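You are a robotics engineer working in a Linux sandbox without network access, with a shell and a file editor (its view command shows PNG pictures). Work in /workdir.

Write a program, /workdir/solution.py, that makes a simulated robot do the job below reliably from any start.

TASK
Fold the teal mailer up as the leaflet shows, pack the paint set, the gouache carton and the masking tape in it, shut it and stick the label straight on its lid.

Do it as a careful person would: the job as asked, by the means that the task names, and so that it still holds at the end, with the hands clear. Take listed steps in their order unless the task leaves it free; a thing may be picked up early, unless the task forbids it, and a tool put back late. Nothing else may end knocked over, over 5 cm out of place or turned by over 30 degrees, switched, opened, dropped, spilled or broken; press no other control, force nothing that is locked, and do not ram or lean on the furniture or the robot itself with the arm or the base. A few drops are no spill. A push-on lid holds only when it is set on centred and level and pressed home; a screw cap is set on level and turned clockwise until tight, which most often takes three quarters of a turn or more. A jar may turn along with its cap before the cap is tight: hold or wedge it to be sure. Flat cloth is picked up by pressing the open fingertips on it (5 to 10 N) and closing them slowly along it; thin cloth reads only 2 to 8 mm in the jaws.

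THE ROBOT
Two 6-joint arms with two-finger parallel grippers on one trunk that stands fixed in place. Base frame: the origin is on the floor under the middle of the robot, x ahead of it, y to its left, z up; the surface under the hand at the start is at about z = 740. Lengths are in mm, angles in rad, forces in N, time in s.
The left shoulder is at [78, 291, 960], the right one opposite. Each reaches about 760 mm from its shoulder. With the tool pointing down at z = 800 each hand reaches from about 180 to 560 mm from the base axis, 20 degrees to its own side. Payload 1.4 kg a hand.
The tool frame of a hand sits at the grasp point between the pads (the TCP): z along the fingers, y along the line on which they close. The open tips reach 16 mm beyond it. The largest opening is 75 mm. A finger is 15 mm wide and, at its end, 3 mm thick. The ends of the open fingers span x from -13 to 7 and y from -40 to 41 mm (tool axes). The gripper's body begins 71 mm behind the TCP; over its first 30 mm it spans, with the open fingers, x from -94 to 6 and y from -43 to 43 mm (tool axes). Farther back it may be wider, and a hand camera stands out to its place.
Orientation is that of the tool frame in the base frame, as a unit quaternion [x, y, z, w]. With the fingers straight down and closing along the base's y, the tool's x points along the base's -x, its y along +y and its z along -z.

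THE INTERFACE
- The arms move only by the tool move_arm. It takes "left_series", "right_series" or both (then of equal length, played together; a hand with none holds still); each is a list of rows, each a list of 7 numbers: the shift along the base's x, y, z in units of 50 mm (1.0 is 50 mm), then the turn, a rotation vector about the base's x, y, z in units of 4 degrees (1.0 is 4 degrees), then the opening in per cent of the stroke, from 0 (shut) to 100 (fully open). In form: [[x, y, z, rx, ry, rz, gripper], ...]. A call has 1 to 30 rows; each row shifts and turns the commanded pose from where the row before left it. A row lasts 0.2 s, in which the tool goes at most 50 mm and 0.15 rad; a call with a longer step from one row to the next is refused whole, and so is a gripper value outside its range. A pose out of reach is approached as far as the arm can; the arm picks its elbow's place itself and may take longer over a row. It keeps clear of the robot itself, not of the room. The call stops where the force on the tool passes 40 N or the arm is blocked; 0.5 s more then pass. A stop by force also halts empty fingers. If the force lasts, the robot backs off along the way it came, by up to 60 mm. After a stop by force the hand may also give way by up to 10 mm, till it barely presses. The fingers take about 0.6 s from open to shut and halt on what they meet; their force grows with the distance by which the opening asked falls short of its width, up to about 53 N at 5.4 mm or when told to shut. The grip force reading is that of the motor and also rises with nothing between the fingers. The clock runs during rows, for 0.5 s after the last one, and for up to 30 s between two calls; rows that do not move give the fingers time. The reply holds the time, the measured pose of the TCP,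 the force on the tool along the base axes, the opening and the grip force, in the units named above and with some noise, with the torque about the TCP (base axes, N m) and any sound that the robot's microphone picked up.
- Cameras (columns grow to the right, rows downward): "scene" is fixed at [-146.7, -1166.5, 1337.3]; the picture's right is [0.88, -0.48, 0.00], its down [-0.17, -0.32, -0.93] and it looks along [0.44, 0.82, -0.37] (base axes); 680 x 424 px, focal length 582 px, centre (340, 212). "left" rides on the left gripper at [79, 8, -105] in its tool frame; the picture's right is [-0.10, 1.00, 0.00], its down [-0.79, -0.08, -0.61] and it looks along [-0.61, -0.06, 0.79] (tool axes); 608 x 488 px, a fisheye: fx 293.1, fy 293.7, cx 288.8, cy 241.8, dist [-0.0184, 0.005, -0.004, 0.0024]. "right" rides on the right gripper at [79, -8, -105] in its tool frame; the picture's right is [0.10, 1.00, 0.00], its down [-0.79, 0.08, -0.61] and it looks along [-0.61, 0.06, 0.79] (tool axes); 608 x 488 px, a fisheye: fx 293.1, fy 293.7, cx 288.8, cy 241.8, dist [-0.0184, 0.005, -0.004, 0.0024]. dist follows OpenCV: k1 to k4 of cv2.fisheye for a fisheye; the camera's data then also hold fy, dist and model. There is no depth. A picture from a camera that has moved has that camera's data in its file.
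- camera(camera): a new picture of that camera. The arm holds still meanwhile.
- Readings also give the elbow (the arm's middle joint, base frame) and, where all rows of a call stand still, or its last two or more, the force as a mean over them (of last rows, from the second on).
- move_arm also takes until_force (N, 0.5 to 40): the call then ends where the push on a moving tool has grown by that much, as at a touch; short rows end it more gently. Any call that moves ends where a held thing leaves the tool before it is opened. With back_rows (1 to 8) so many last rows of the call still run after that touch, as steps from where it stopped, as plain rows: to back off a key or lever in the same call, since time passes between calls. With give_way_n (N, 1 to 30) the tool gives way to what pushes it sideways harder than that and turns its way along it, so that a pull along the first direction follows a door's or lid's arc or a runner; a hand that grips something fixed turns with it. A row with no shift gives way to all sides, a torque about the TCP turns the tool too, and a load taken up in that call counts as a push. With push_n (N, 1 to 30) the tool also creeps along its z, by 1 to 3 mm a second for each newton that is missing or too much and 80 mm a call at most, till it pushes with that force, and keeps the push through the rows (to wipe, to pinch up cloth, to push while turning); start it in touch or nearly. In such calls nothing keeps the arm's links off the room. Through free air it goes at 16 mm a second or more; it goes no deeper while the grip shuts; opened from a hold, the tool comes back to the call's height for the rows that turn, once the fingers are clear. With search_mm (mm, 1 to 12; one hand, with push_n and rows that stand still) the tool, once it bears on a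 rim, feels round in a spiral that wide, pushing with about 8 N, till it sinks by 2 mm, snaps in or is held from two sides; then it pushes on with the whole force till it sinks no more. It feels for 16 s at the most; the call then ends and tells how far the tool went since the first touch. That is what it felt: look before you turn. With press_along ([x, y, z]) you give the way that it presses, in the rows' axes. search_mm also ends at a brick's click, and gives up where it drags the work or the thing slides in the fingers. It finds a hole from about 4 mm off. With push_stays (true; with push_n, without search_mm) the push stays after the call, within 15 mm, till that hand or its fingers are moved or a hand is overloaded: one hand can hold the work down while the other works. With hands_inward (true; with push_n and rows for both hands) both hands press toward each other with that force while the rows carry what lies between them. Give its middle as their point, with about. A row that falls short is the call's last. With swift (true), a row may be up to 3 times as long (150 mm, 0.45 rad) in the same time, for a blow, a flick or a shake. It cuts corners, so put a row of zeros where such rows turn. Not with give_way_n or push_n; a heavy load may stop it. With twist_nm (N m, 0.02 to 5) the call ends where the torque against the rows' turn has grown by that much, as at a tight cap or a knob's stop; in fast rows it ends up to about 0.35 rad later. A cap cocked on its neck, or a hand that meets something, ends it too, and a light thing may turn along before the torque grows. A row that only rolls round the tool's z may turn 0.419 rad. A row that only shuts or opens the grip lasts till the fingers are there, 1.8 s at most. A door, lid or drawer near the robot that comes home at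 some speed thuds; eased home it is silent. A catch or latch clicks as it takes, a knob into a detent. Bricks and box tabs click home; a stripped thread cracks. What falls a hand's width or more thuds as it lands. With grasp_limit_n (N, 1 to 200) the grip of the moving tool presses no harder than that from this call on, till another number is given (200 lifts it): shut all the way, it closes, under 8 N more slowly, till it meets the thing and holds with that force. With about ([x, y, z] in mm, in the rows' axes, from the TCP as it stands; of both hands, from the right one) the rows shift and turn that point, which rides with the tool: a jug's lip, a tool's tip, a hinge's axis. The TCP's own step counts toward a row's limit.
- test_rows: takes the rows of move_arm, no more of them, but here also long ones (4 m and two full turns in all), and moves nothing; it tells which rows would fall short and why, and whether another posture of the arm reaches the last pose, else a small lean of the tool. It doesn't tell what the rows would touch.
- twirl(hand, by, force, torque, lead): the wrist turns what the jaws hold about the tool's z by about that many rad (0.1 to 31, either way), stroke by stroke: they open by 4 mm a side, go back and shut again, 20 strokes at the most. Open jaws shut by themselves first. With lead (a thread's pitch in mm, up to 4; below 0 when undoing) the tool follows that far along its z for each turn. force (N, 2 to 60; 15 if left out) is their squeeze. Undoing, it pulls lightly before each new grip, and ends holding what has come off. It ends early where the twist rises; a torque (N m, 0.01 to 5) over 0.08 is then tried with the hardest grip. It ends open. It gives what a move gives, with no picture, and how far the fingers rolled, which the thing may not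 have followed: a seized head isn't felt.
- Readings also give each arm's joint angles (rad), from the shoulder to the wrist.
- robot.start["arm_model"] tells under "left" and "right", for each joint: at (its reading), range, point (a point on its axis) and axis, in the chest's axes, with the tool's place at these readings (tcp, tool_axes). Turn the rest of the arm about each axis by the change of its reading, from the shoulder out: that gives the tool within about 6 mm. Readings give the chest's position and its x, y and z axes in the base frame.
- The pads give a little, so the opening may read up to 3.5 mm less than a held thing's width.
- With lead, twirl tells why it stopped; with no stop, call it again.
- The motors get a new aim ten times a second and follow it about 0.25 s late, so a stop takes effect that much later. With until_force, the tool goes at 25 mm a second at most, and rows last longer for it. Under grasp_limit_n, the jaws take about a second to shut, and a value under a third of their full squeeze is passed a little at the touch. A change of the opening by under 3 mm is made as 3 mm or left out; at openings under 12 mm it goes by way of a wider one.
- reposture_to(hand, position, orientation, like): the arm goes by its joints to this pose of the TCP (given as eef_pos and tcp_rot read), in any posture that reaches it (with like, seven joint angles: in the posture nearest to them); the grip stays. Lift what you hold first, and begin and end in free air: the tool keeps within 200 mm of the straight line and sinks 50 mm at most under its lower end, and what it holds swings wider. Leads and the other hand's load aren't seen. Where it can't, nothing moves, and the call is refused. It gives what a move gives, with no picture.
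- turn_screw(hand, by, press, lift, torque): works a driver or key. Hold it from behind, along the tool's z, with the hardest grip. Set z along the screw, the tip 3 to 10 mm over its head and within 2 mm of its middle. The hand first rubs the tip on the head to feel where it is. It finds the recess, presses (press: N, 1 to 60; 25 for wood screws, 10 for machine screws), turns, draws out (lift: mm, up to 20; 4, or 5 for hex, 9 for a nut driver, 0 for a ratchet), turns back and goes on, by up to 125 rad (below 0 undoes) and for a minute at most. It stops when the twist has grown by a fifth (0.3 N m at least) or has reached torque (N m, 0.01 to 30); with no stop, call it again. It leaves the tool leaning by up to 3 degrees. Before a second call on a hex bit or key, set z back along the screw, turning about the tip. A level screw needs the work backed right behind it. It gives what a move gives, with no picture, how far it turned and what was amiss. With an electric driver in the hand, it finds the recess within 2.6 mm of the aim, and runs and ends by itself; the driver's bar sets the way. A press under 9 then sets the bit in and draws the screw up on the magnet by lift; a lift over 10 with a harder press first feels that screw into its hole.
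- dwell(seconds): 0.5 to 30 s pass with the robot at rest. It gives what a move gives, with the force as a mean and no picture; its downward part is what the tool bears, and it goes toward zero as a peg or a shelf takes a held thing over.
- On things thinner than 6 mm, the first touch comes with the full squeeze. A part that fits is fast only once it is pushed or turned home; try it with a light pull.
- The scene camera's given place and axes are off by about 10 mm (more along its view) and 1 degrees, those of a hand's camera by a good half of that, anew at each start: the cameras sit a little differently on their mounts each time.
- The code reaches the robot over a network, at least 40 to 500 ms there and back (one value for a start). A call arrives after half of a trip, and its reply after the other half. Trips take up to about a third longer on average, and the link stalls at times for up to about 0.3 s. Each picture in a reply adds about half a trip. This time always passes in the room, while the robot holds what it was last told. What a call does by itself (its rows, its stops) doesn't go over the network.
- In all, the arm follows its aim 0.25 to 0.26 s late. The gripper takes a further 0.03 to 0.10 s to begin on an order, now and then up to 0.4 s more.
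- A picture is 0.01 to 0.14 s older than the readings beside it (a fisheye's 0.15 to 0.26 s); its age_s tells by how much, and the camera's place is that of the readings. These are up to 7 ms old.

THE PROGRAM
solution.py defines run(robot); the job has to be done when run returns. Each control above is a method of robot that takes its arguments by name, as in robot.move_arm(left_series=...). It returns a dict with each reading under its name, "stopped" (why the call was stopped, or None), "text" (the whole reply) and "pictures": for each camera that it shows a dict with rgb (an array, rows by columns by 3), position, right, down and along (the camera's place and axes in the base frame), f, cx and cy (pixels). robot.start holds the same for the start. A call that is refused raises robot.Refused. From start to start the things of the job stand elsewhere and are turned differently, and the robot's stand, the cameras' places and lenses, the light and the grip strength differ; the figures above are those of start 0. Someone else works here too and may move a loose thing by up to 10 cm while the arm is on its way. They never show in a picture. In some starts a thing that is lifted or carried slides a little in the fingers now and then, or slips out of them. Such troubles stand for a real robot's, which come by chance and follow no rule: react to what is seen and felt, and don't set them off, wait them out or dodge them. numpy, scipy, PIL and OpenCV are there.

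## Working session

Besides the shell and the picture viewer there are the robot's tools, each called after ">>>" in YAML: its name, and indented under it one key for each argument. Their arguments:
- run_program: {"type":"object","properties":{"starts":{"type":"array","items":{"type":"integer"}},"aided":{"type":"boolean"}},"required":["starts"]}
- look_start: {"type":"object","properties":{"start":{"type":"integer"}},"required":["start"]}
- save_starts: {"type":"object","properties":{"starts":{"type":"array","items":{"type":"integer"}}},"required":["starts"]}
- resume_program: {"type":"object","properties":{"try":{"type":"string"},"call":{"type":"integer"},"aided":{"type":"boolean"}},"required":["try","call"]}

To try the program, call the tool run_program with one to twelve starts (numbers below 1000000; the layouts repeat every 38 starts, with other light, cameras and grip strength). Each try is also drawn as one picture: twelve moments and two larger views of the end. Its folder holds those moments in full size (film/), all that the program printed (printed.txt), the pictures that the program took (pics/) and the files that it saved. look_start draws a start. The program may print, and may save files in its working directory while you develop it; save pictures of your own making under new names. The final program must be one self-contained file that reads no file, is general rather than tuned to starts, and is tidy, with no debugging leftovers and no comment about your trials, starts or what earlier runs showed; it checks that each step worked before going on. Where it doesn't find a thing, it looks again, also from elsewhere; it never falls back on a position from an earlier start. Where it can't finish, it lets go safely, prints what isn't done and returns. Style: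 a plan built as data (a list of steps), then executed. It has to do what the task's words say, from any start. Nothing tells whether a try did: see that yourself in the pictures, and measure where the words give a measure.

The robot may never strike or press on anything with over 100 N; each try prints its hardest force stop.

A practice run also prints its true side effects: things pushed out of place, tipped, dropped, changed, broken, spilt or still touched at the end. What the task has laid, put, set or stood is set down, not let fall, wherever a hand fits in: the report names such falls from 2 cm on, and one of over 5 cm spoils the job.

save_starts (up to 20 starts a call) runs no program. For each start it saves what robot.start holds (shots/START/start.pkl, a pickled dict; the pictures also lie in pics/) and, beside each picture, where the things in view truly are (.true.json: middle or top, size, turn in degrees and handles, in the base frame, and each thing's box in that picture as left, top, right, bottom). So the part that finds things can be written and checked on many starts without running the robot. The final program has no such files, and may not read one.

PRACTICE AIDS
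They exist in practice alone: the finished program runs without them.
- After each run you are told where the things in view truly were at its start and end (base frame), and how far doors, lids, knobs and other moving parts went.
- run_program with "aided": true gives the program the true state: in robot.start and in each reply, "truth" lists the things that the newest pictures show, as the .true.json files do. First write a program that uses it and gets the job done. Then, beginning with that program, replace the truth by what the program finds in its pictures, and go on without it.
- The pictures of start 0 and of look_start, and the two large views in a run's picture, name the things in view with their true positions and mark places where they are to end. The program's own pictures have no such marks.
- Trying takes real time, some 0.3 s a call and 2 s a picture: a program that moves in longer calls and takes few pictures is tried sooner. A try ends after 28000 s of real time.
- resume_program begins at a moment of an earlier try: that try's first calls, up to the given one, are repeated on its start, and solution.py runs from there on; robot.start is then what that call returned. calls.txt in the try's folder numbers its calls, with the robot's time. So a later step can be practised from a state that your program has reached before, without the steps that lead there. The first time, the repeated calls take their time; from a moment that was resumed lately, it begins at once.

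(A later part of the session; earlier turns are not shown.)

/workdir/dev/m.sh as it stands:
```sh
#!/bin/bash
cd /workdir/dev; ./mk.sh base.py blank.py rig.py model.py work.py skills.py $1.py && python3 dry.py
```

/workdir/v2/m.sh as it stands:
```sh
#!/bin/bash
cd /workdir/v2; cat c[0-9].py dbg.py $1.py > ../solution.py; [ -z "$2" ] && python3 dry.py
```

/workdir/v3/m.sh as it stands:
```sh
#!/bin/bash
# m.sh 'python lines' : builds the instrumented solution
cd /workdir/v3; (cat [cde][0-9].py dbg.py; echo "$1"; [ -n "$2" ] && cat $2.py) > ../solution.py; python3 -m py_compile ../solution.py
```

>>> resume_program:
  try: "151_start20"
  call: 123
  aided: true

```text
start 20: the program ran to its end; ended at 338 s after 36 calls; force stops 0; side effects: none; picture: runs/154_start20/film.png
truly, at the start (base frame, mm): teal mailer middle [388.0, -121.0, 741.0], turned -125.0 degrees; paint set middle [265.0, 227.0, 750.0], turned -32.0 degrees; teal mailer inside top [391.0, -124.0, 743.0], turned -125.0 degrees; gouache carton middle [463.0, 162.0, 751.0], turned 30.0 degrees; masking tape middle [258.0, 104.0, 749.0], turned 178.0 degrees; label middle [342.0, -421.0, 815.0], turned -70.0 degrees; teal mailer right front ear middle [255.0, -169.0, 741.0], turned to -0.0 degrees (shut 90.0, open 0.0); teal mailer right outer wall middle [319.0, -221.0, 741.0], turned to -0.0 degrees (shut 90.0, open 0.0); teal mailer right wall top middle [302.0, -246.0, 741.0], turned to 0.0 degrees (shut 90.0, open 0.0); teal mailer right inner wall middle [284.0, -271.0, 741.0], turned to 0.0 degrees (shut 90.0, open 0.0); teal mailer front wall middle [319.0, -74.0, 741.0], turned to 0.0 degrees (shut 90.0, open 0.0); teal mailer left front ear middle [385.0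, 20.0, 741.0], turned to -0.0 degrees (shut 90.0, open 0.0); teal mailer right back ear middle [391.0, -263.0, 741.0], turned to 0.0 degrees (shut 90.0, open 0.0); teal mailer back wall middle [457.0, -169.0, 741.0], turned to -0.0 degrees (shut 90.0, open 0.0); teal mailer left wall top middle [474.0, 4.0, 741.0], turned to 0.0 degrees (shut 90.0, open 0.0); teal mailer left inner wall middle [492.0, 29.0, 741.0], turned to 0.0 degrees (shut 90.0, open 0.0)
truly, at the end (base frame, mm): teal mailer middle [395.0, -26.0, 741.0], turned 2.0 degrees; paint set middle [437.0, 379.0, 750.0], turned -18.0 degrees; teal mailer inside top [395.0, -22.0, 743.0], turned 2.0 degrees; gouache carton middle [258.0, 396.0, 751.0], turned 58.0 degrees; masking tape middle [346.0, 378.0, 749.0], turned -87.0 degrees; label middle [342.0, -421.0, 815.0], turned -70.0 degrees; teal mailer front wall middle [397.0, -82.0, 769.0], turned to 90.8 degrees (shut 90.0, open 0.0); teal mailer left front ear middle [289.0, -102.0, 768.0], turned to -39.3 degrees (shut 90.0, open 0.0); label feeder middle [389.0, -404.0, 777.0], turned -70.0 degrees; teal mailer right front ear middle [507.0, -94.0, 768.0], turned to -39.3 degrees (shut 90.0, open 0.0); teal mailer tuck flap middle [387.0, 219.0, 742.0], turned to 0.2 degrees (shut 90.0, open 0.0); teal mailer left lid wing middle [288.0, 138.0, 742.0], turned to -0.0 degrees (shut 90.0, open 0.0); teal mailer left outer wall middle [274.0, -30.0, 742.0], turned to 0.0 degrees (shut 90.0, open 0.0); teal mailer left wall top middle [244.0, -31.0, 742.0], turned to 0.1 degrees (shut 90.0, open 0.0); teal mailer lid middle [390.0, 140.0, 742.0], turned to 0.1 degrees (shut 90.0, open 0.0); teal mailer left inner wall middle [213.0, -32.0, 742.0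], turned to 0.1 degrees (shut 90.0, open 0.0)
truly, parts that move: teal mailer right front ear turns from 90 (shut) to 0 (open) degrees: -0 at the start, -77.3 to 0.4 on the way, -39.3 at the end; teal mailer right outer wall turns from 90 (shut) to 0 (open) degrees: -0 at the start, -0.1 to 1.3 on the way, 0.1 at the end; teal mailer right wall top turns from 90 (shut) to 0 (open) degrees: 0 at the start, 0 to 0.1 on the way, 0.1 at the end; teal mailer right inner wall turns from 90 (shut) to 0 (open) degrees: 0 at the start, 0 to 0.1 on the way, 0.1 at the end; teal mailer front wall turns from 90 (shut) to 0 (open) degrees: 0 at the start, 0 to 160.7 on the way, 90.8 at the end; teal mailer left front ear turns from 90 (shut) to 0 (open) degrees: -0 at the start, -77.3 to 0.6 on the way, -39.3 at the end; teal mailer right back ear turns from 90 (shut) to 0 (open) degrees: 0 at the start, 0 to 0.1 on the way, 0.1 at the end; teal mailer back wall turns from 90 (shut) to 0 (open) degrees: -0 at the start, -0 to -0 on the way, -0 at the end
resume 151_start20 4.0 0.0
4@123 END 159 t337 FEr=-39 fr=91 FEl=-39 @=(395,-26,741,2,0) paint=56,403,-20,z10,t0 gouac=-122,427,56,z11,t0 maski=-35,405,-89,z9,t0 label=-67,-393,-72,z75,t0
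```

```bash
cd /workdir/v3 && sed 's/ w0//g; s/ !li[,fl]*//' ../runs/152_start12/trace.txt | cut -c1-120 | sed -n '10,38p'; ./m.sh 'GIVE_UP=3'
```

```text
495 R 19,17,125 e-1,7,5 f-0,-1,-1 | fr=90 li=31
496 R 19,23,115 e-1,15,8 f0,0,-1 | ba=91 li=32
497 R 18,18,111 e-2,10,4 f-0,-1,-2 | li=38
498 R 19,14,106 e-1,7,-1 f0,-1,-3 | li=43
499 R 21,15,105 e1,7,-2 f0,-1,-3 | @=(407,2,741,-83,0)
500 R 20,9,100 e0,9,1 f1,-1,-3 | li=52 Wr=88
501 R 22,7,97 e2,6,-2 f1,-1,-3 | li=56
502 R 22,7,97 e2,6,-2 f1,-1,-3 | 
503 L 11,-79,99 e1,1,-1 | @=(406,2,741,-83,0)
504 L 12,-60,89 e2,-4,-3 R 25,2,92 e5,3,-5 f1,-1,-3 | li=60 fl=101 @=(403,1,741,-84,0)
505 L 11,-58,89 e1,-2,-3 f-1,0,1 R 25,1,93 e5,2,-4 f1,-1,-3 | li=59 fl=104
506 L 12,-51,82 e2,-4,-1 f-1,-0,2 R 23,-1,91 e3,1,-4 f0,-1,-3 | Wl=88 li=61 fl=121
507 L 11,-50,82 e1,-2,-1 f-1,0,2 R 24,0,91 e4,3,-4 f0,-1,-2 | fl=122 @=(403,2,741,-84,0)
508 L 9,-47,73 e-1,-0,-1 f-2,0,2 R 23,-1,89 e3,5,-0 f-0,-1,-2 | li=64 fl=124 @=(405,3,741,-85,0)
509 L 7,-49,65 e-3,1,-3 f-2,1,2 R 22,-3,85 e2,6,2 f-0,-1,-2 | li=69 fl=122
510 L 7,-51,65 e-3,-1,-3 f-2,-0,2 R 22,-3,85 e2,6,2 f-1,-1,-3 | fl=121
511 L 6,-51,65 e-4,-1,-3 f-2,-0,3 R 22,-3,84 e2,5,1 f-1,-1,-3 | li=70 fl=120
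512 L 6,-50,65 e-4,-1,-3 f-1,0,3 R 22,-3,84 e2,6,1 f-1,-1,-4 | 
513 L 7,-54,62 e-3,-1,-3 f-1,0,3 R 19,-5,79 e-1,6,2 f-2,-1,-4 | li=75 fl=119 @=(405,4,741,-85,0)
514 L 7,-53,62 e-3,-1,-3 f-1,0,3 R 20,-5,79 e-0,6,2 f-2,-1,-5 | li=76 fl=118
515 L 9,-55,63 e-1,-2,-2 f-1,0,3 R 19,-6,77 e-1,5,0 f-2,-1,-5 | li=77 fl=117
516 L 13,-77,73 e3,1,0 | li=78 fl=100 @=(404,4,741,-86,0)
517 L -14,-101,107 e1,2,-1 | fl=99
518 R 19,-13,65 e-1,10,6 f-0,-0,-3 | fr=89 li=90 Wr=89 fl=89 @=(400,3,741,-87,0)
519 R 19,-13,64 e-1,10,6 f-0,-0,-7 | li=91
520 R 19,-12,65 e-1,11,7 f-0,-0,-12 | 
521 R 20,0,114 e0,2,2 | 
522 R 59,-0,158 e1,1,-0 | Wl=89
523 L -191,-28,201 e-1,-0,-1 | 
```

>>> run_program:
  starts: [30,31,32,36,37,11,21,8,33,50,58,86]
  aided: true

```text
start 30: the program ran to its end; ended at 1253 s after 588 calls; force stops 0; side effects: none; picture: runs/155_start30/film.png
truly, at the start (base frame, mm): teal mailer middle [421.0, -30.0, 741.0], turned 161.0 degrees; paint set middle [545.0, 284.0, 750.0], turned 29.0 degrees; teal mailer inside top [420.0, -33.0, 743.0], turned 161.0 degrees; gouache carton middle [443.0, 318.0, 751.0], turned 78.0 degrees; masking tape middle [315.0, 158.0, 749.0], turned 28.0 degrees; label middle [515.0, -353.0, 815.0], turned -97.0 degrees; teal mailer right back ear middle [286.0, -71.0, 741.0], turned to 0.0 degrees (shut 90.0, open 0.0); teal mailer back wall middle [394.0, -109.0, 741.0], turned to -0.0 degrees (shut 90.0, open 0.0); teal mailer right outer wall middle [306.0, 9.0, 741.0], turned to -0.0 degrees (shut 90.0, open 0.0); teal mailer right lid wing middle [271.0, -156.0, 741.0], turned to 0.0 degrees (shut 90.0, open 0.0); teal mailer right wall top middle [277.0, 19.0, 741.0], turned to 0.0 degrees (shut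 90.0, open 0.0); teal mailer lid middle [368.0, -187.0, 741.0], turned to -0.0 degrees (shut 90.0, open 0.0); teal mailer right inner wall middle [248.0, 29.0, 741.0], turned to 0.0 degrees (shut 90.0, open 0.0); teal mailer right front ear middle [339.0, 85.0, 741.0], turned to -0.0 degrees (shut 90.0, open 0.0); teal mailer front wall middle [448.0, 50.0, 741.0], turned to 0.0 degrees (shut 90.0, open 0.0); teal mailer tuck flap middle [343.0, -262.0, 741.0], turned to -0.0 degrees (shut 90.0, open 0.0)
truly, at the end (base frame, mm): label middle [416.0, 0.0, 796.0], turned -82.0 degrees; teal mailer left wall top middle [404.0, 92.0, 797.0], turned to 83.7 degrees (shut 90.0, open 0.0); teal mailer left outer wall middle [404.0, 95.0, 769.0], turned to 89.5 degrees (shut 90.0, open 0.0); teal mailer left inner wall middle [405.0, 88.0, 770.0], turned to 95.5 degrees (shut 90.0, open 0.0); teal mailer left lid wing middle [406.0, 84.0, 774.0], turned to 88.9 degrees (shut 90.0, open 0.0); teal mailer right wall top middle [432.0, -86.0, 797.0], turned to 81.7 degrees (shut 90.0, open 0.0); teal mailer right outer wall middle [433.0, -89.0, 769.0], turned to 89.5 degrees (shut 90.0, open 0.0); teal mailer right inner wall middle [432.0, -82.0, 770.0], turned to 97.5 degrees (shut 90.0, open 0.0); label feeder middle [564.0, -359.0, 777.0], turned -97.0 degrees; teal mailer front wall middle [362.0, -6.0, 769.0], turned to 89.3 degrees (shut 90.0, open 0.0); teal mailer tuck flap middle [365.0, -5.0, 768.0], turned to 88.8 degrees (shut 90.0, open 0.0); teal mailer lid middle [419.0, 3.0, 794.0], turned to 91.1 degrees (shut 90.0, open 0.0); sienna watercolour pan middle [343.0, -658.0, 752.0], turned -91.0 degrees; lime watercolour pan middle [407.0, -657.0, 752.0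], turned -84.0 degrees; teal mailer back wall middle [474.0, 12.0, 769.0], turned to 91.2 degrees (shut 90.0, open 0.0); rose watercolour pan middle [343.0, -703.0, 752.0], turned -90.0 degrees
truly, parts that move: teal mailer right back ear turns from 90 (shut) to 0 (open) degrees: 0 at the start, -10.9 to 156.6 on the way, 89.5 at the end; teal mailer back wall turns from 90 (shut) to 0 (open) degrees: -0 at the start, -0.1 to 139.9 on the way, 91.2 at the end; teal mailer right outer wall turns from 90 (shut) to 0 (open) degrees: -0 at the start, -0.1 to 90.5 on the way, 89.5 at the end; teal mailer right lid wing turns from 90 (shut) to 0 (open) degrees: 0 at the start, 0 to 157.8 on the way, 88.9 at the end; teal mailer right wall top turns from 90 (shut) to 0 (open) degrees: 0 at the start, 0 to 99.1 on the way, 81.7 at the end; teal mailer lid turns from 90 (shut) to 0 (open) degrees: -0 at the start, -64.7 to 91.3 on the way, 91.1 at the end; teal mailer right inner wall turns from 90 (shut) to 0 (open) degrees: 0 at the start, 0 to 108.4 on the way, 97.5 at the end; teal mailer right front ear turns from 90 (shut) to 0 (open) degrees: -0 at the start, -77.9 to 172 on the way, 89.5 at the end
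0@0 1@41 set the goods out of the way: stopped in row 1 (left hand): the held thing left the tool; the commanded pose is now the measured one
set the goods out of the way: stopped in row 7 (left hand): the held thing left the tool; the commanded pose is now the measured one
2@54x4 3@112x2 4@149 6@184 7@223 8@236 9@255 10@274 12@322 14@354 15@366 16@389 17@412 18@440 19@458x2 20@472 22@487 24@502 25@541 END 588 t1253 BEr=90 ba=91 Or=90 Wr=89 Tr=82 li=91 Ir=98 FEr=90 fr=89 fl=89 Wl=89 FEl=90 BEl=90 Ol=90 Tl=84 Il=96 @=(418,3,741,-81,0) paint=-30,-10,0,z13,t0 gouac=-1,41,0,z14,t0 maski=40,-10,48,z12,t0 label=3,-2,-1,z56,t2

start 31: the program ran to its end; ended at 1236 s after 510 calls; force stops 0; side effects: none; picture: runs/155_start31/film.png
truly, at the start (base frame, mm): teal mailer middle [410.0, -162.0, 741.0], turned -2.0 degrees; paint set middle [390.0, 217.0, 750.0], turned 180.0 degrees; teal mailer inside top [410.0, -158.0, 743.0], turned -2.0 degrees; gouache carton middle [433.0, 384.0, 751.0], turned 168.0 degrees; masking tape middle [296.0, 330.0, 749.0], turned 63.0 degrees; label middle [473.0, -345.0, 815.0], turned -82.0 degrees; sienna watercolour pan middle [343.0, -608.0, 752.0], turned -91.0 degrees; lime watercolour pan middle [407.0, -607.0, 752.0], turned -84.0 degrees; rose watercolour pan middle [343.0, -654.0, 752.0], turned -90.0 degrees; teal mailer tuck flap middle [417.0, 83.0, 741.0], turned to -0.0 degrees (shut 90.0, open 0.0); grey watercolour pan middle [407.0, -655.0, 752.0], turned -93.0 degrees; small pan tray middle [375.0, -677.0, 745.0], turned -90.0 degrees; teal watercolour pan middle [343.0, -701.0, 752.0], turned -85.0 degrees; ochre watercolour pan middle [407.0, -701.0, 752.0], turned -97.0 degrees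; teal mailer left lid wing middle [313.0, 8.0, 741.0], turned to 0.0 degrees (shut 90.0, open 0.0); teal mailer lid middle [415.0, 4.0, 741.0], turned to -0.0 degrees (shut 90.0, open 0.0)
truly, at the end (base frame, mm): label middle [390.0, -3.0, 796.0], turned -84.0 degrees; teal mailer left wall top middle [383.0, 89.0, 797.0], turned to 82.7 degrees (shut 90.0, open 0.0); label feeder middle [522.0, -339.0, 777.0], turned -82.0 degrees; teal mailer right wall top middle [403.0, -90.0, 797.0], turned to 81.7 degrees (shut 90.0, open 0.0); teal mailer left outer wall middle [382.0, 92.0, 769.0], turned to 89.5 degrees (shut 90.0, open 0.0); teal mailer left inner wall middle [383.0, 85.0, 770.0], turned to 96.5 degrees (shut 90.0, open 0.0); teal mailer left lid wing middle [384.0, 81.0, 774.0], turned to 88.9 degrees (shut 90.0, open 0.0); teal mailer right outer wall middle [404.0, -93.0, 769.0], turned to 89.6 degrees (shut 90.0, open 0.0); teal mailer right inner wall middle [403.0, -86.0, 770.0], turned to 97.5 degrees (shut 90.0, open 0.0); teal mailer right lid wing middle [402.0, -82.0, 774.0], turned to 88.9 degrees (shut 90.0, open 0.0); sienna watercolour pan middle [343.0, -608.0, 752.0], turned -91.0 degrees; lime watercolour pan middle [407.0, -607.0, 752.0], turned -84.0 degrees; teal mailer front wall middle [337.0, -7.0, 769.0], turned to 89.4 degrees (shut 90.0, open 0.0); teal mailer tuck flap middle [340.0, -7.0, 768.0], turned to 88.2 degrees (shut 90.0, open 0.0); teal mailer lid middle [394.0, 0.0, 794.0], turned to 91.3 degrees (shut 90.0, open 0.0); rose watercolour pan middle [343.0, -654.0, 752.0], turned -90.0 degrees
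truly, parts that move: teal mailer tuck flap turns from 90 (shut) to 0 (open) degrees: -0 at the start, -1.5 to 147.1 on the way, 88.2 at the end; teal mailer left lid wing turns from 90 (shut) to 0 (open) degrees: 0 at the start, -0.5 to 164.3 on the way, 88.9 at the end; teal mailer lid turns from 90 (shut) to 0 (open) degrees: -0 at the start, -61.8 to 91.3 on the way, 91.3 at the end; teal mailer left front ear turns from 90 (shut) to 0 (open) degrees: -0 at the start, -78.3 to 172 on the way, 89.5 at the end; teal mailer front wall turns from 90 (shut) to 0 (open) degrees: 0 at the start, 0 to 161 on the way, 89.4 at the end; teal mailer left outer wall turns from 90 (shut) to 0 (open) degrees: -0 at the start, -0.9 to 90.5 on the way, 89.5 at the end; teal mailer left wall top turns from 90 (shut) to 0 (open) degrees: -0 at the start, -0 to 99.2 on the way, 82.7 at the end; teal mailer left inner wall turns from 90 (shut) to 0 (open) degrees: -0 at the start, -0 to 109.7 on the way, 96.5 at the end
0@0 1@41 2@54 3@66 4@84 6@119 7@156 8@169 9@188 10@207 12@254 14@296 15@308 16@331 17@354 18@382 20@400 22@415 24@430 25@464 END 510 t1236 fl=88 Wl=89 li=91 FEl=90 fr=89 Ol=90 Tl=83 Il=96 Wr=89 BEl=90 ba=91 BEr=90 Or=90 Tr=82 FEr=90 Ir=98 @=(393,-1,741,-84,0) paint=-37,-10,0,z13,t0 gouac=-6,40,1,z14,t0 maski=38,-9,32,z12,t0 label=2,-3,0,z56,t2

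start 32: the program ran to its end; ended at 1222 s after 534 calls; force stops 0; side effects: none; picture: runs/155_start32/film.png
truly, at the start (base frame, mm): teal mailer middle [377.0, -89.0, 741.0], turned -112.0 degrees; paint set middle [379.0, 249.0, 750.0], turned -13.0 degrees; teal mailer inside top [381.0, -90.0, 743.0], turned -112.0 degrees; gouache carton middle [502.0, 168.0, 751.0], turned 146.0 degrees; masking tape middle [318.0, 139.0, 749.0], turned -136.0 degrees; label middle [451.0, -386.0, 815.0], turned -73.0 degrees; teal mailer right front ear middle [257.0, -164.0, 741.0], turned to -0.0 degrees (shut 90.0, open 0.0); teal mailer right outer wall middle [332.0, -201.0, 741.0], turned to -0.0 degrees (shut 90.0, open 0.0); teal mailer front wall middle [300.0, -57.0, 741.0], turned to 0.0 degrees (shut 90.0, open 0.0); teal mailer right wall top middle [320.0, -229.0, 741.0], turned to 0.0 degrees (shut 90.0, open 0.0); teal mailer right inner wall middle [308.0, -258.0, 741.0], turned to 0.0 degrees (shut 90.0, open 0.0); teal mailer right back ear middle [410.0, -226.0, 741.0], turned to 0.0 degrees (shut 90.0, open 0.0); teal mailer back wall middle [455.0, -121.0, 741.0], turned to -0.0 degrees (shut 90.0, open 0.0); teal mailer left front ear middle [344.0, 49.0, 741.0], turned to -0.0 degrees (shut 90.0, open 0.0); teal mailer left outer wall middle [423.0, 23.0, 741.0], turned to -0.0 degrees (shut 90.0, open 0.0); teal mailer right lid wing middle [494.0, -247.0, 741.0], turned to 0.0 degrees (shut 90.0, open 0.0)
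truly, at the end (base frame, mm): label middle [396.0, -1.0, 796.0], turned -83.0 degrees; label feeder middle [499.0, -372.0, 777.0], turned -73.0 degrees; teal mailer left wall top middle [386.0, 85.0, 797.0], turned to 84.3 degrees (shut 90.0, open 0.0); teal mailer right wall top middle [404.0, -95.0, 797.0], turned to 82.6 degrees (shut 90.0, open 0.0); teal mailer left outer wall middle [385.0, 88.0, 769.0], turned to 89.5 degrees (shut 90.0, open 0.0); teal mailer left inner wall middle [386.0, 81.0, 770.0], turned to 94.9 degrees (shut 90.0, open 0.0); teal mailer left lid wing middle [387.0, 77.0, 774.0], turned to 88.9 degrees (shut 90.0, open 0.0); teal mailer right outer wall middle [405.0, -98.0, 769.0], turned to 89.5 degrees (shut 90.0, open 0.0); teal mailer right inner wall middle [404.0, -91.0, 770.0], turned to 96.5 degrees (shut 90.0, open 0.0); teal mailer right lid wing middle [404.0, -87.0, 774.0], turned to 88.9 degrees (shut 90.0, open 0.0); teal mailer front wall middle [339.0, -11.0, 769.0], turned to 89.4 degrees (shut 90.0, open 0.0); teal mailer tuck flap middle [342.0, -10.0, 768.0], turned to 88.6 degrees (shut 90.0, open 0.0); sienna watercolour pan middle [293.0, -658.0, 752.0], turned -91.0 degrees; teal mailer lid middle [396.0, -5.0, 794.0], turned to 91.2 degrees (shut 90.0, open 0.0); lime watercolour pan middle [357.0, -657.0, 752.0], turned -84.0 degrees; mailer leaflet middle [674.0, 315.0, 873.0], turned -90.0 degrees
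truly, parts that move: teal mailer right front ear turns from 90 (shut) to 0 (open) degrees: -0 at the start, -77.3 to 172 on the way, 89.5 at the end; teal mailer right outer wall turns from 90 (shut) to 0 (open) degrees: -0 at the start, -0.9 to 90.6 on the way, 89.5 at the end; teal mailer front wall turns from 90 (shut) to 0 (open) degrees: 0 at the start, 0 to 160.7 on the way, 89.4 at the end; teal mailer right wall top turns from 90 (shut) to 0 (open) degrees: 0 at the start, 0 to 98.6 on the way, 82.6 at the end; teal mailer right inner wall turns from 90 (shut) to 0 (open) degrees: 0 at the start, 0 to 107.2 on the way, 96.5 at the end; teal mailer right back ear turns from 90 (shut) to 0 (open) degrees: 0 at the start, -13.7 to 164.8 on the way, 89.5 at the end; teal mailer back wall turns from 90 (shut) to 0 (open) degrees: -0 at the start, -0 to 141.3 on the way, 91.1 at the end; teal mailer left front ear turns from 90 (shut) to 0 (open) degrees: -0 at the start, -77.3 to 172 on the way, 89.5 at the end
0@0 1@41 2@54x3 3@90x2 4@119 6@155 7@193 8@206 9@225 10@244 12@287 14@319 15@331 16@354 17@377 18@405 20@423 22@438 24@453 25@488 END 534 t1221 FEr=90 Or=90 fr=89 Tr=83 Ir=96 BEr=90 ba=91 FEl=90 Ol=90 Wr=89 li=91 Tl=84 Il=95 BEl=90 Wl=89 fl=89 @=(395,-5,741,-84,0) paint=-34,-9,0,z13,t0 gouac=0,40,0,z14,t0 maski=41,-9,28,z12,t0 label=-4,1,1,z56,t2

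start 36: the program ran to its end; ended at 1258 s after 546 calls; force stops 0; side effects: none; picture: runs/155_start36/film.png
truly, at the start (base frame, mm): teal mailer middle [398.0, -36.0, 741.0], turned 155.0 degrees; paint set middle [272.0, 299.0, 750.0], turned 71.0 degrees; teal mailer inside top [396.0, -40.0, 743.0], turned 155.0 degrees; gouache carton middle [399.0, 291.0, 751.0], turned 80.0 degrees; masking tape middle [438.0, 143.0, 749.0], turned 4.0 degrees; label middle [498.0, -370.0, 815.0], turned -68.0 degrees; teal mailer back wall middle [363.0, -113.0, 741.0], turned to -0.0 degrees (shut 90.0, open 0.0); teal mailer right back ear middle [259.0, -64.0, 741.0], turned to 0.0 degrees (shut 90.0, open 0.0); teal mailer lid middle [329.0, -187.0, 741.0], turned to -0.0 degrees (shut 90.0, open 0.0); teal mailer right lid wing middle [235.0, -146.0, 741.0], turned to 0.0 degrees (shut 90.0, open 0.0); teal mailer right front ear middle [328.0, 87.0, 741.0], turned to -0.0 degrees (shut 90.0, open 0.0); teal mailer right outer wall middle [288.0, 14.0, 741.0], turned to -0.0 degrees (shut 90.0, open 0.0); teal mailer right wall top middle [260.0, 27.0, 741.0], turned to 0.0 degrees (shut 90.0, open 0.0); teal mailer left back ear middle [468.0, -159.0, 741.0], turned to 0.0 degrees (shut 90.0, open 0.0); teal mailer tuck flap middle [296.0, -259.0, 741.0], turned to -0.0 degrees (shut 90.0, open 0.0); teal mailer left lid wing middle [421.0, -231.0, 741.0], turned to 0.0 degrees (shut 90.0, open 0.0)
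truly, at the end (base frame, mm): label middle [398.0, -7.0, 796.0], turned -85.0 degrees; teal mailer left wall top middle [388.0, 81.0, 797.0], turned to 83.0 degrees (shut 90.0, open 0.0); teal mailer right wall top middle [404.0, -98.0, 797.0], turned to 81.8 degrees (shut 90.0, open 0.0); teal mailer left outer wall middle [388.0, 85.0, 769.0], turned to 89.5 degrees (shut 90.0, open 0.0); teal mailer right outer wall middle [404.0, -102.0, 769.0], turned to 89.5 degrees (shut 90.0, open 0.0); label feeder middle [544.0, -351.0, 777.0], turned -68.0 degrees; teal mailer left inner wall middle [389.0, 77.0, 770.0], turned to 96.2 degrees (shut 90.0, open 0.0); teal mailer left lid wing middle [389.0, 73.0, 774.0], turned to 88.9 degrees (shut 90.0, open 0.0); teal mailer right inner wall middle [403.0, -95.0, 770.0], turned to 97.4 degrees (shut 90.0, open 0.0); teal mailer right lid wing middle [403.0, -91.0, 774.0], turned to 88.9 degrees (shut 90.0, open 0.0); teal mailer front wall middle [339.0, -13.0, 769.0], turned to 89.3 degrees (shut 90.0, open 0.0); teal mailer tuck flap middle [342.0, -13.0, 768.0], turned to 88.3 degrees (shut 90.0, open 0.0); teal mailer lid middle [397.0, -9.0, 794.0], turned to 91.2 degrees (shut 90.0, open 0.0); teal mailer back wall middle [452.0, -4.0, 769.0], turned to 91.1 degrees (shut 90.0, open 0.0); sienna watercolour pan middle [343.0, -708.0, 752.0], turned -91.0 degrees; mailer leaflet middle [699.0, 237.0, 873.0], turned -91.0 degrees
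truly, parts that move: teal mailer back wall turns from 90 (shut) to 0 (open) degrees: -0 at the start, -0 to 135.7 on the way, 91.1 at the end; teal mailer right back ear turns from 90 (shut) to 0 (open) degrees: 0 at the start, -2.6 to 163.3 on the way, 89.5 at the end; teal mailer lid turns from 90 (shut) to 0 (open) degrees: -0 at the start, -63.2 to 91.3 on the way, 91.2 at the end; teal mailer right lid wing turns from 90 (shut) to 0 (open) degrees: 0 at the start, 0 to 160.3 on the way, 88.9 at the end; teal mailer right front ear turns from 90 (shut) to 0 (open) degrees: -0 at the start, -77.7 to 172 on the way, 89.5 at the end; teal mailer right outer wall turns from 90 (shut) to 0 (open) degrees: -0 at the start, -1.2 to 90.6 on the way, 89.5 at the end; teal mailer right wall top turns from 90 (shut) to 0 (open) degrees: 0 at the start, -0.1 to 97.8 on the way, 81.8 at the end; teal mailer left back ear turns from 90 (shut) to 0 (open) degrees: 0 at the start, -2.6 to 169.3 on the way, 89.5 at the end
0@0 1@41 2@54x2 3@78x3 4@124 6@160 7@197 8@210 9@229 10@248 12@290 14@322 15@334 16@357 17@380 18@408 20@426 22@441 24@456 25@498 END 546 t1258 ba=91 BEr=90 li=91 Wr=89 FEr=90 Or=90 Tr=82 BEl=90 fl=88 Wl=89 fr=89 Ir=97 FEl=90 Ol=90 Tl=83 Il=96 @=(396,-9,741,-85,0) paint=-36,-9,0,z13,t0 gouac=-0,40,0,z14,t0 maski=35,-10,-13,z12,t0 label=-2,2,0,z56,t2

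start 37: the program ran to its end; ended at 1157 s after 546 calls; force stops 0; side effects: none; picture: runs/155_start37/film.png
truly, at the start (base frame, mm): teal mailer middle [513.0, -138.0, 741.0], turned 114.0 degrees; paint set middle [394.0, 246.0, 750.0], turned 128.0 degrees; teal mailer inside top [509.0, -140.0, 743.0], turned 114.0 degrees; gouache carton middle [563.0, 85.0, 751.0], turned -14.0 degrees; masking tape middle [295.0, 207.0, 749.0], turned 86.0 degrees; label middle [345.0, -411.0, 815.0], turned -123.0 degrees; teal mailer lid middle [361.0, -207.0, 741.0], turned to -0.0 degrees (shut 90.0, open 0.0); teal mailer tuck flap middle [289.0, -239.0, 741.0], turned to -0.0 degrees (shut 90.0, open 0.0); teal mailer right inner wall middle [439.0, 28.0, 741.0], turned to 0.0 degrees (shut 90.0, open 0.0); teal mailer right lid wing middle [318.0, -114.0, 741.0], turned to 0.0 degrees (shut 90.0, open 0.0); teal mailer left lid wing middle [402.0, -300.0, 741.0], turned to 0.0 degrees (shut 90.0, open 0.0); teal mailer back wall middle [436.0, -173.0, 741.0], turned to -0.0 degrees (shut 90.0, open 0.0); teal mailer right wall top middle [451.0, 0.0, 741.0], turned to 0.0 degrees (shut 90.0, open 0.0); teal mailer right back ear middle [391.0, -68.0, 741.0], turned to 0.0 degrees (shut 90.0, open 0.0); teal mailer right outer wall middle [464.0, -28.0, 741.0], turned to -0.0 degrees (shut 90.0, open 0.0); teal mailer left back ear middle [485.0, -277.0, 741.0], turned to 0.0 degrees (shut 90.0, open 0.0)
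truly, at the end (base frame, mm): label middle [395.0, -3.0, 796.0], turned -85.0 degrees; label feeder middle [387.0, -438.0, 777.0], turned -123.0 degrees; teal mailer right wall top middle [400.0, -95.0, 797.0], turned to 82.1 degrees (shut 90.0, open 0.0); teal mailer left wall top middle [387.0, 85.0, 797.0], turned to 82.1 degrees (shut 90.0, open 0.0); teal mailer right outer wall middle [400.0, -99.0, 769.0], turned to 89.5 degrees (shut 90.0, open 0.0); teal mailer right inner wall middle [399.0, -92.0, 770.0], turned to 97.1 degrees (shut 90.0, open 0.0); teal mailer right lid wing middle [399.0, -88.0, 774.0], turned to 88.9 degrees (shut 90.0, open 0.0); teal mailer left outer wall middle [386.0, 88.0, 769.0], turned to 89.5 degrees (shut 90.0, open 0.0); teal mailer left inner wall middle [387.0, 81.0, 770.0], turned to 97.1 degrees (shut 90.0, open 0.0); teal mailer left lid wing middle [387.0, 77.0, 774.0], turned to 88.9 degrees (shut 90.0, open 0.0); teal mailer front wall middle [336.0, -10.0, 769.0], turned to 89.3 degrees (shut 90.0, open 0.0); teal mailer tuck flap middle [339.0, -9.0, 768.0], turned to 88.5 degrees (shut 90.0, open 0.0); teal mailer lid middle [394.0, -5.0, 794.0], turned to 91.0 degrees (shut 90.0, open 0.0); teal mailer back wall middle [449.0, -1.0, 769.0], turned to 91.2 degrees (shut 90.0, open 0.0); sienna watercolour pan middle [343.0, -708.0, 752.0], turned -91.0 degrees
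truly, parts that move: teal mailer lid turns from 90 (shut) to 0 (open) degrees: -0 at the start, -62.4 to 91.2 on the way, 91 at the end; teal mailer tuck flap turns from 90 (shut) to 0 (open) degrees: -0 at the start, -1.5 to 147.4 on the way, 88.5 at the end; teal mailer right inner wall turns from 90 (shut) to 0 (open) degrees: 0 at the start, -0.4 to 107.6 on the way, 97.1 at the end; teal mailer right lid wing turns from 90 (shut) to 0 (open) degrees: 0 at the start, -0.1 to 158.8 on the way, 88.9 at the end; teal mailer left lid wing turns from 90 (shut) to 0 (open) degrees: 0 at the start, -0.1 to 157.9 on the way, 88.9 at the end; teal mailer back wall turns from 90 (shut) to 0 (open) degrees: -0 at the start, -0 to 139.6 on the way, 91.2 at the end; teal mailer right wall top turns from 90 (shut) to 0 (open) degrees: 0 at the start, -0.5 to 99.2 on the way, 82.1 at the end; teal mailer right back ear turns from 90 (shut) to 0 (open) degrees: 0 at the start, -10.2 to 158.4 on the way, 89.5 at the end
0@0 1@41 2@54x3 3@90x2 4@120 6@155 7@194 8@207 9@226 10@245 12@293 14@325 15@337 16@360 17@383 18@411 20@429 22@444 24@459 25@500 END 546 t1157 li=91 fl=88 Ir=97 Wr=89 Wl=89 ba=91 Tr=82 BEr=90 Or=90 BEl=90 FEr=90 fr=89 Ol=90 Tl=82 Il=97 FEl=90 @=(393,-5,741,-86,0) paint=-31,-12,0,z13,t0 gouac=-3,40,0,z14,t0 maski=37,-11,64,z12,t0 label=-2,2,1,z56,t2

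start 11: the program ran to its end; ended at 1136 s after 550 calls; force stops 1, the hardest at 40 N; side effects: none; picture: runs/155_start11/film.png
truly, at the start (base frame, mm): teal mailer middle [424.0, 25.0, 741.0], turned -67.0 degrees; paint set middle [518.0, 330.0, 750.0], turned 20.0 degrees; teal mailer inside top [428.0, 27.0, 743.0], turned -67.0 degrees; gouache carton middle [405.0, 340.0, 751.0], turned 161.0 degrees; masking tape middle [441.0, 507.0, 749.0], turned 161.0 degrees; label middle [473.0, -305.0, 815.0], turned -85.0 degrees; teal mailer left inner wall middle [353.0, 193.0, 741.0], turned to 0.0 degrees (shut 90.0, open 0.0); sienna watercolour pan middle [393.0, -558.0, 752.0], turned -91.0 degrees; teal mailer left wall top middle [365.0, 165.0, 741.0], turned to 0.0 degrees (shut 90.0, open 0.0); teal mailer left outer wall middle [377.0, 136.0, 741.0], turned to -0.0 degrees (shut 90.0, open 0.0); lime watercolour pan middle [457.0, -557.0, 752.0], turned -84.0 degrees; rose watercolour pan middle [393.0, -603.0, 752.0], turned -90.0 degrees; teal mailer left front ear middle [303.0, 98.0, 741.0], turned to -0.0 degrees (shut 90.0, open 0.0); label feeder middle [523.0, -301.0, 777.0], turned -85.0 degrees; teal mailer left back ear middle [455.0, 163.0, 741.0], turned to 0.0 degrees (shut 90.0, open 0.0); grey watercolour pan middle [457.0, -605.0, 752.0], turned -93.0 degrees
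truly, at the end (base frame, mm): label middle [401.0, -1.0, 796.0], turned -85.0 degrees; label feeder middle [523.0, -301.0, 777.0], turned -85.0 degrees; teal mailer left wall top middle [393.0, 90.0, 797.0], turned to 82.5 degrees (shut 90.0, open 0.0); teal mailer right wall top middle [414.0, -89.0, 797.0], turned to 81.9 degrees (shut 90.0, open 0.0); teal mailer left outer wall middle [393.0, 93.0, 769.0], turned to 89.5 degrees (shut 90.0, open 0.0); sienna watercolour pan middle [393.0, -558.0, 752.0], turned -91.0 degrees; teal mailer right outer wall middle [414.0, -93.0, 769.0], turned to 89.5 degrees (shut 90.0, open 0.0); teal mailer left inner wall middle [394.0, 86.0, 770.0], turned to 96.7 degrees (shut 90.0, open 0.0); teal mailer left lid wing middle [394.0, 82.0, 774.0], turned to 88.9 degrees (shut 90.0, open 0.0); teal mailer right inner wall middle [414.0, -86.0, 770.0], turned to 97.3 degrees (shut 90.0, open 0.0); teal mailer right lid wing middle [413.0, -82.0, 774.0], turned to 88.9 degrees (shut 90.0, open 0.0); lime watercolour pan middle [457.0, -557.0, 752.0], turned -84.0 degrees; rose watercolour pan middle [393.0, -603.0, 752.0], turned -90.0 degrees; teal mailer front wall middle [347.0, -6.0, 769.0], turned to 89.3 degrees (shut 90.0, open 0.0); teal mailer tuck flap middle [350.0, -6.0, 768.0], turned to 88.3 degrees (shut 90.0, open 0.0); teal mailer lid middle [404.0, 0.0, 794.0], turned to 91.2 degrees (shut 90.0, open 0.0)
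truly, parts that move: teal mailer left inner wall turns from 90 (shut) to 0 (open) degrees: 0 at the start, 0 to 110.4 on the way, 96.7 at the end; teal mailer left wall top turns from 90 (shut) to 0 (open) degrees: 0 at the start, 0 to 99.2 on the way, 82.5 at the end; teal mailer left outer wall turns from 90 (shut) to 0 (open) degrees: -0 at the start, -0.7 to 90.5 on the way, 89.5 at the end; teal mailer left front ear turns from 90 (shut) to 0 (open) degrees: -0 at the start, -77.8 to 172 on the way, 89.5 at the end; teal mailer left back ear turns from 90 (shut) to 0 (open) degrees: 0 at the start, -4.8 to 167 on the way, 89.5 at the end; teal mailer right front ear turns from 90 (shut) to 0 (open) degrees: -0 at the start, -77.8 to 172 on the way, 89.5 at the end; teal mailer left lid wing turns from 90 (shut) to 0 (open) degrees: 0 at the start, 0 to 159.2 on the way, 88.9 at the end; teal mailer front wall turns from 90 (shut) to 0 (open) degrees: 0 at the start, 0 to 160.9 on the way, 89.3 at the end
0@0 1@41 2@54x2 3@78 4@96 6@131 7@168 8@181 9@200 raise and roll the right wall: stopped in row 1 (left hand): the force on the tool passed its limit at 40 N (the readings are from after the stop); the commanded pose is now the measured one
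10@219 12@277 14@314 15@326 16@349 17@372 18@400 pack the paint set: stopped in row 2 (left hand): the held thing left the tool; the commanded pose is now the measured one
20@418x2 22@450 24@465 25@503 END 550 t1136 Il=97 Tl=82 Ol=90 FEl=90 BEl=90 FEr=90 Wl=89 fr=89 ba=91 Or=90 li=91 BEr=90 Tr=82 Wr=89 Ir=97 fl=88 @=(404,0,741,-83,0) paint=-32,-11,0,z13,t0 gouac=-1,39,0,z14,t0 maski=38,-13,-20,z12,t0 label=1,-3,-2,z56,t2

start 21: the program ran to its end; ended at 1360 s after 558 calls; force stops 0; side effects: none; picture: runs/155_start21/film.png
truly, at the start (base frame, mm): teal mailer middle [347.0, -179.0, 741.0], turned -91.0 degrees; paint set middle [273.0, 151.0, 750.0], turned 30.0 degrees; teal mailer inside top [351.0, -179.0, 743.0], turned -91.0 degrees; gouache carton middle [430.0, 109.0, 751.0], turned -2.0 degrees; masking tape middle [376.0, 215.0, 749.0], turned 99.0 degrees; label middle [374.0, -454.0, 815.0], turned -112.0 degrees; teal mailer front wall middle [263.0, -177.0, 741.0], turned to 0.0 degrees (shut 90.0, open 0.0); teal mailer right outer wall middle [344.0, -300.0, 741.0], turned to -0.0 degrees (shut 90.0, open 0.0); teal mailer left inner wall middle [350.0, 3.0, 741.0], turned to 0.0 degrees (shut 90.0, open 0.0); teal mailer right front ear middle [262.0, -292.0, 741.0], turned to -0.0 degrees (shut 90.0, open 0.0); teal mailer back wall middle [431.0, -181.0, 741.0], turned to -0.0 degrees (shut 90.0, open 0.0); teal mailer right wall top middle [344.0, -331.0, 741.0], turned to 0.0 degrees (shut 90.0, open 0.0); teal mailer left wall top middle [350.0, -27.0, 741.0], turned to 0.0 degrees (shut 90.0, open 0.0); teal mailer right back ear middle [427.0, -295.0, 741.0], turned to 0.0 degrees (shut 90.0, open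 0.0); teal mailer right inner wall middle [343.0, -361.0, 741.0], turned to 0.0 degrees (shut 90.0, open 0.0); teal mailer left outer wall middle [349.0, -58.0, 741.0], turned to -0.0 degrees (shut 90.0, open 0.0)
truly, at the end (base frame, mm): label middle [404.0, 1.0, 796.0], turned -81.0 degrees; label feeder middle [420.0, -473.0, 777.0], turned -112.0 degrees; teal mailer left wall top middle [387.0, 92.0, 797.0], turned to 81.8 degrees (shut 90.0, open 0.0); teal mailer left outer wall middle [386.0, 95.0, 769.0], turned to 89.5 degrees (shut 90.0, open 0.0); teal mailer left inner wall middle [388.0, 88.0, 770.0], turned to 97.4 degrees (shut 90.0, open 0.0); teal mailer left lid wing middle [389.0, 84.0, 774.0], turned to 89.6 degrees (shut 90.0, open 0.0); teal mailer right wall top middle [424.0, -85.0, 797.0], turned to 80.8 degrees (shut 90.0, open 0.0); teal mailer right outer wall middle [424.0, -88.0, 769.0], turned to 89.6 degrees (shut 90.0, open 0.0); teal mailer right inner wall middle [423.0, -81.0, 771.0], turned to 98.4 degrees (shut 90.0, open 0.0); teal mailer right lid wing middle [422.0, -77.0, 774.0], turned to 88.9 degrees (shut 90.0, open 0.0); teal mailer front wall middle [350.0, -8.0, 769.0], turned to 89.4 degrees (shut 90.0, open 0.0); teal mailer lid middle [406.0, 4.0, 794.0], turned to 91.2 degrees (shut 90.0, open 0.0); teal mailer tuck flap middle [353.0, -7.0, 768.0], turned to 88.5 degrees (shut 90.0, open 0.0); teal mailer back wall middle [460.0, 15.0, 769.0], turned to 91.1 degrees (shut 90.0, open 0.0); mailer leaflet middle [669.0, 196.0, 873.0], turned -82.0 degrees
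truly, parts that move: teal mailer front wall turns from 90 (shut) to 0 (open) degrees: 0 at the start, 0 to 160.8 on the way, 89.4 at the end; teal mailer right outer wall turns from 90 (shut) to 0 (open) degrees: -0 at the start, -1.5 to 90.5 on the way, 89.6 at the end; teal mailer left inner wall turns from 90 (shut) to 0 (open) degrees: 0 at the start, -0.1 to 99.6 on the way, 97.4 at the end; teal mailer right front ear turns from 90 (shut) to 0 (open) degrees: -0 at the start, -77.7 to 172 on the way, 89.5 at the end; teal mailer back wall turns from 90 (shut) to 0 (open) degrees: -0 at the start, -0 to 138.5 on the way, 91.1 at the end; teal mailer right wall top turns from 90 (shut) to 0 (open) degrees: 0 at the start, -0.5 to 98.9 on the way, 80.8 at the end; teal mailer left wall top turns from 90 (shut) to 0 (open) degrees: 0 at the start, -0.2 to 99.1 on the way, 81.8 at the end; teal mailer right back ear turns from 90 (shut) to 0 (open) degrees: 0 at the start, -7.9 to 159.5 on the way, 89.5 at the end
0@0 1@41 2@54x3 3@90x2 4@122 6@158 7@195 8@208 9@227 10@246 11@301 12@311 14@342 15@354 16@377 17@400 18@428 20@446 22@461 24@476 25@509 END 558 t1360 fr=89 Or=90 Il=97 FEr=90 ba=91 Tr=81 Tl=82 BEr=90 Ir=98 Ol=90 FEl=90 BEl=90 Wl=90 li=91 Wr=89 fl=88 @=(405,4,741,-78,0) paint=-35,-10,-1,z13,t0 gouac=-4,41,0,z14,t0 maski=38,-9,-76,z12,t0 label=3,-2,-3,z56,t2

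start 8: the program ran to its end; ended at 1281 s after 563 calls; force stops 0; side effects: none; picture: runs/155_start8/film.png
truly, at the start (base frame, mm): teal mailer middle [345.0, -65.0, 741.0], turned 175.0 degrees; paint set middle [210.0, 134.0, 750.0], turned -29.0 degrees; teal mailer inside top [345.0, -69.0, 743.0], turned 175.0 degrees; gouache carton middle [405.0, 234.0, 751.0], turned 52.0 degrees; masking tape middle [411.0, 116.0, 749.0], turned -66.0 degrees; label middle [319.0, -498.0, 815.0], turned -65.0 degrees; teal mailer front wall middle [352.0, 18.0, 741.0], turned to 0.0 degrees (shut 90.0, open 0.0); teal mailer right front ear middle [238.0, 27.0, 741.0], turned to -0.0 degrees (shut 90.0, open 0.0); teal mailer back wall middle [338.0, -149.0, 741.0], turned to -0.0 degrees (shut 90.0, open 0.0); teal mailer right back ear middle [223.0, -138.0, 741.0], turned to 0.0 degrees (shut 90.0, open 0.0); teal mailer lid middle [330.0, -231.0, 741.0], turned to -0.0 degrees (shut 90.0, open 0.0); teal mailer left front ear middle [467.0, 7.0, 741.0], turned to -0.0 degrees (shut 90.0, open 0.0); teal mailer right lid wing middle [229.0, -223.0, 741.0], turned to 0.0 degrees (shut 90.0, open 0.0); teal mailer right outer wall middle [224.0, -55.0, 741.0], turned to -0.0 degrees (shut 90.0, open 0.0); teal mailer right wall top middle [194.0, -52.0, 741.0], turned to -0.0 degrees (shut 90.0, open 0.0); teal mailer left back ear middle [452.0, -158.0, 741.0], turned to 0.0 degrees (shut 90.0, open 0.0)
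truly, at the end (base frame, mm): label middle [405.0, -1.0, 796.0], turned -86.0 degrees; label feeder middle [365.0, -477.0, 777.0], turned -65.0 degrees; teal mailer left wall top middle [402.0, 89.0, 797.0], turned to 81.9 degrees (shut 90.0, open 0.0); teal mailer right wall top middle [415.0, -91.0, 797.0], turned to 82.9 degrees (shut 90.0, open 0.0); teal mailer left outer wall middle [402.0, 93.0, 769.0], turned to 89.5 degrees (shut 90.0, open 0.0); teal mailer left inner wall middle [403.0, 86.0, 770.0], turned to 97.3 degrees (shut 90.0, open 0.0); teal mailer left lid wing middle [403.0, 82.0, 774.0], turned to 88.9 degrees (shut 90.0, open 0.0); teal mailer right outer wall middle [415.0, -94.0, 769.0], turned to 89.5 degrees (shut 90.0, open 0.0); teal mailer right inner wall middle [415.0, -87.0, 770.0], turned to 96.3 degrees (shut 90.0, open 0.0); teal mailer right lid wing middle [414.0, -83.0, 774.0], turned to 88.9 degrees (shut 90.0, open 0.0); teal mailer front wall middle [352.0, -4.0, 769.0], turned to 89.3 degrees (shut 90.0, open 0.0); teal mailer tuck flap middle [355.0, -4.0, 768.0], turned to 88.4 degrees (shut 90.0, open 0.0); teal mailer lid middle [409.0, 0.0, 794.0], turned to 91.1 degrees (shut 90.0, open 0.0); teal mailer back wall middle [464.0, 3.0, 769.0], turned to 91.1 degrees (shut 90.0, open 0.0); mailer leaflet middle [676.0, 215.0, 873.0], turned -89.0 degrees
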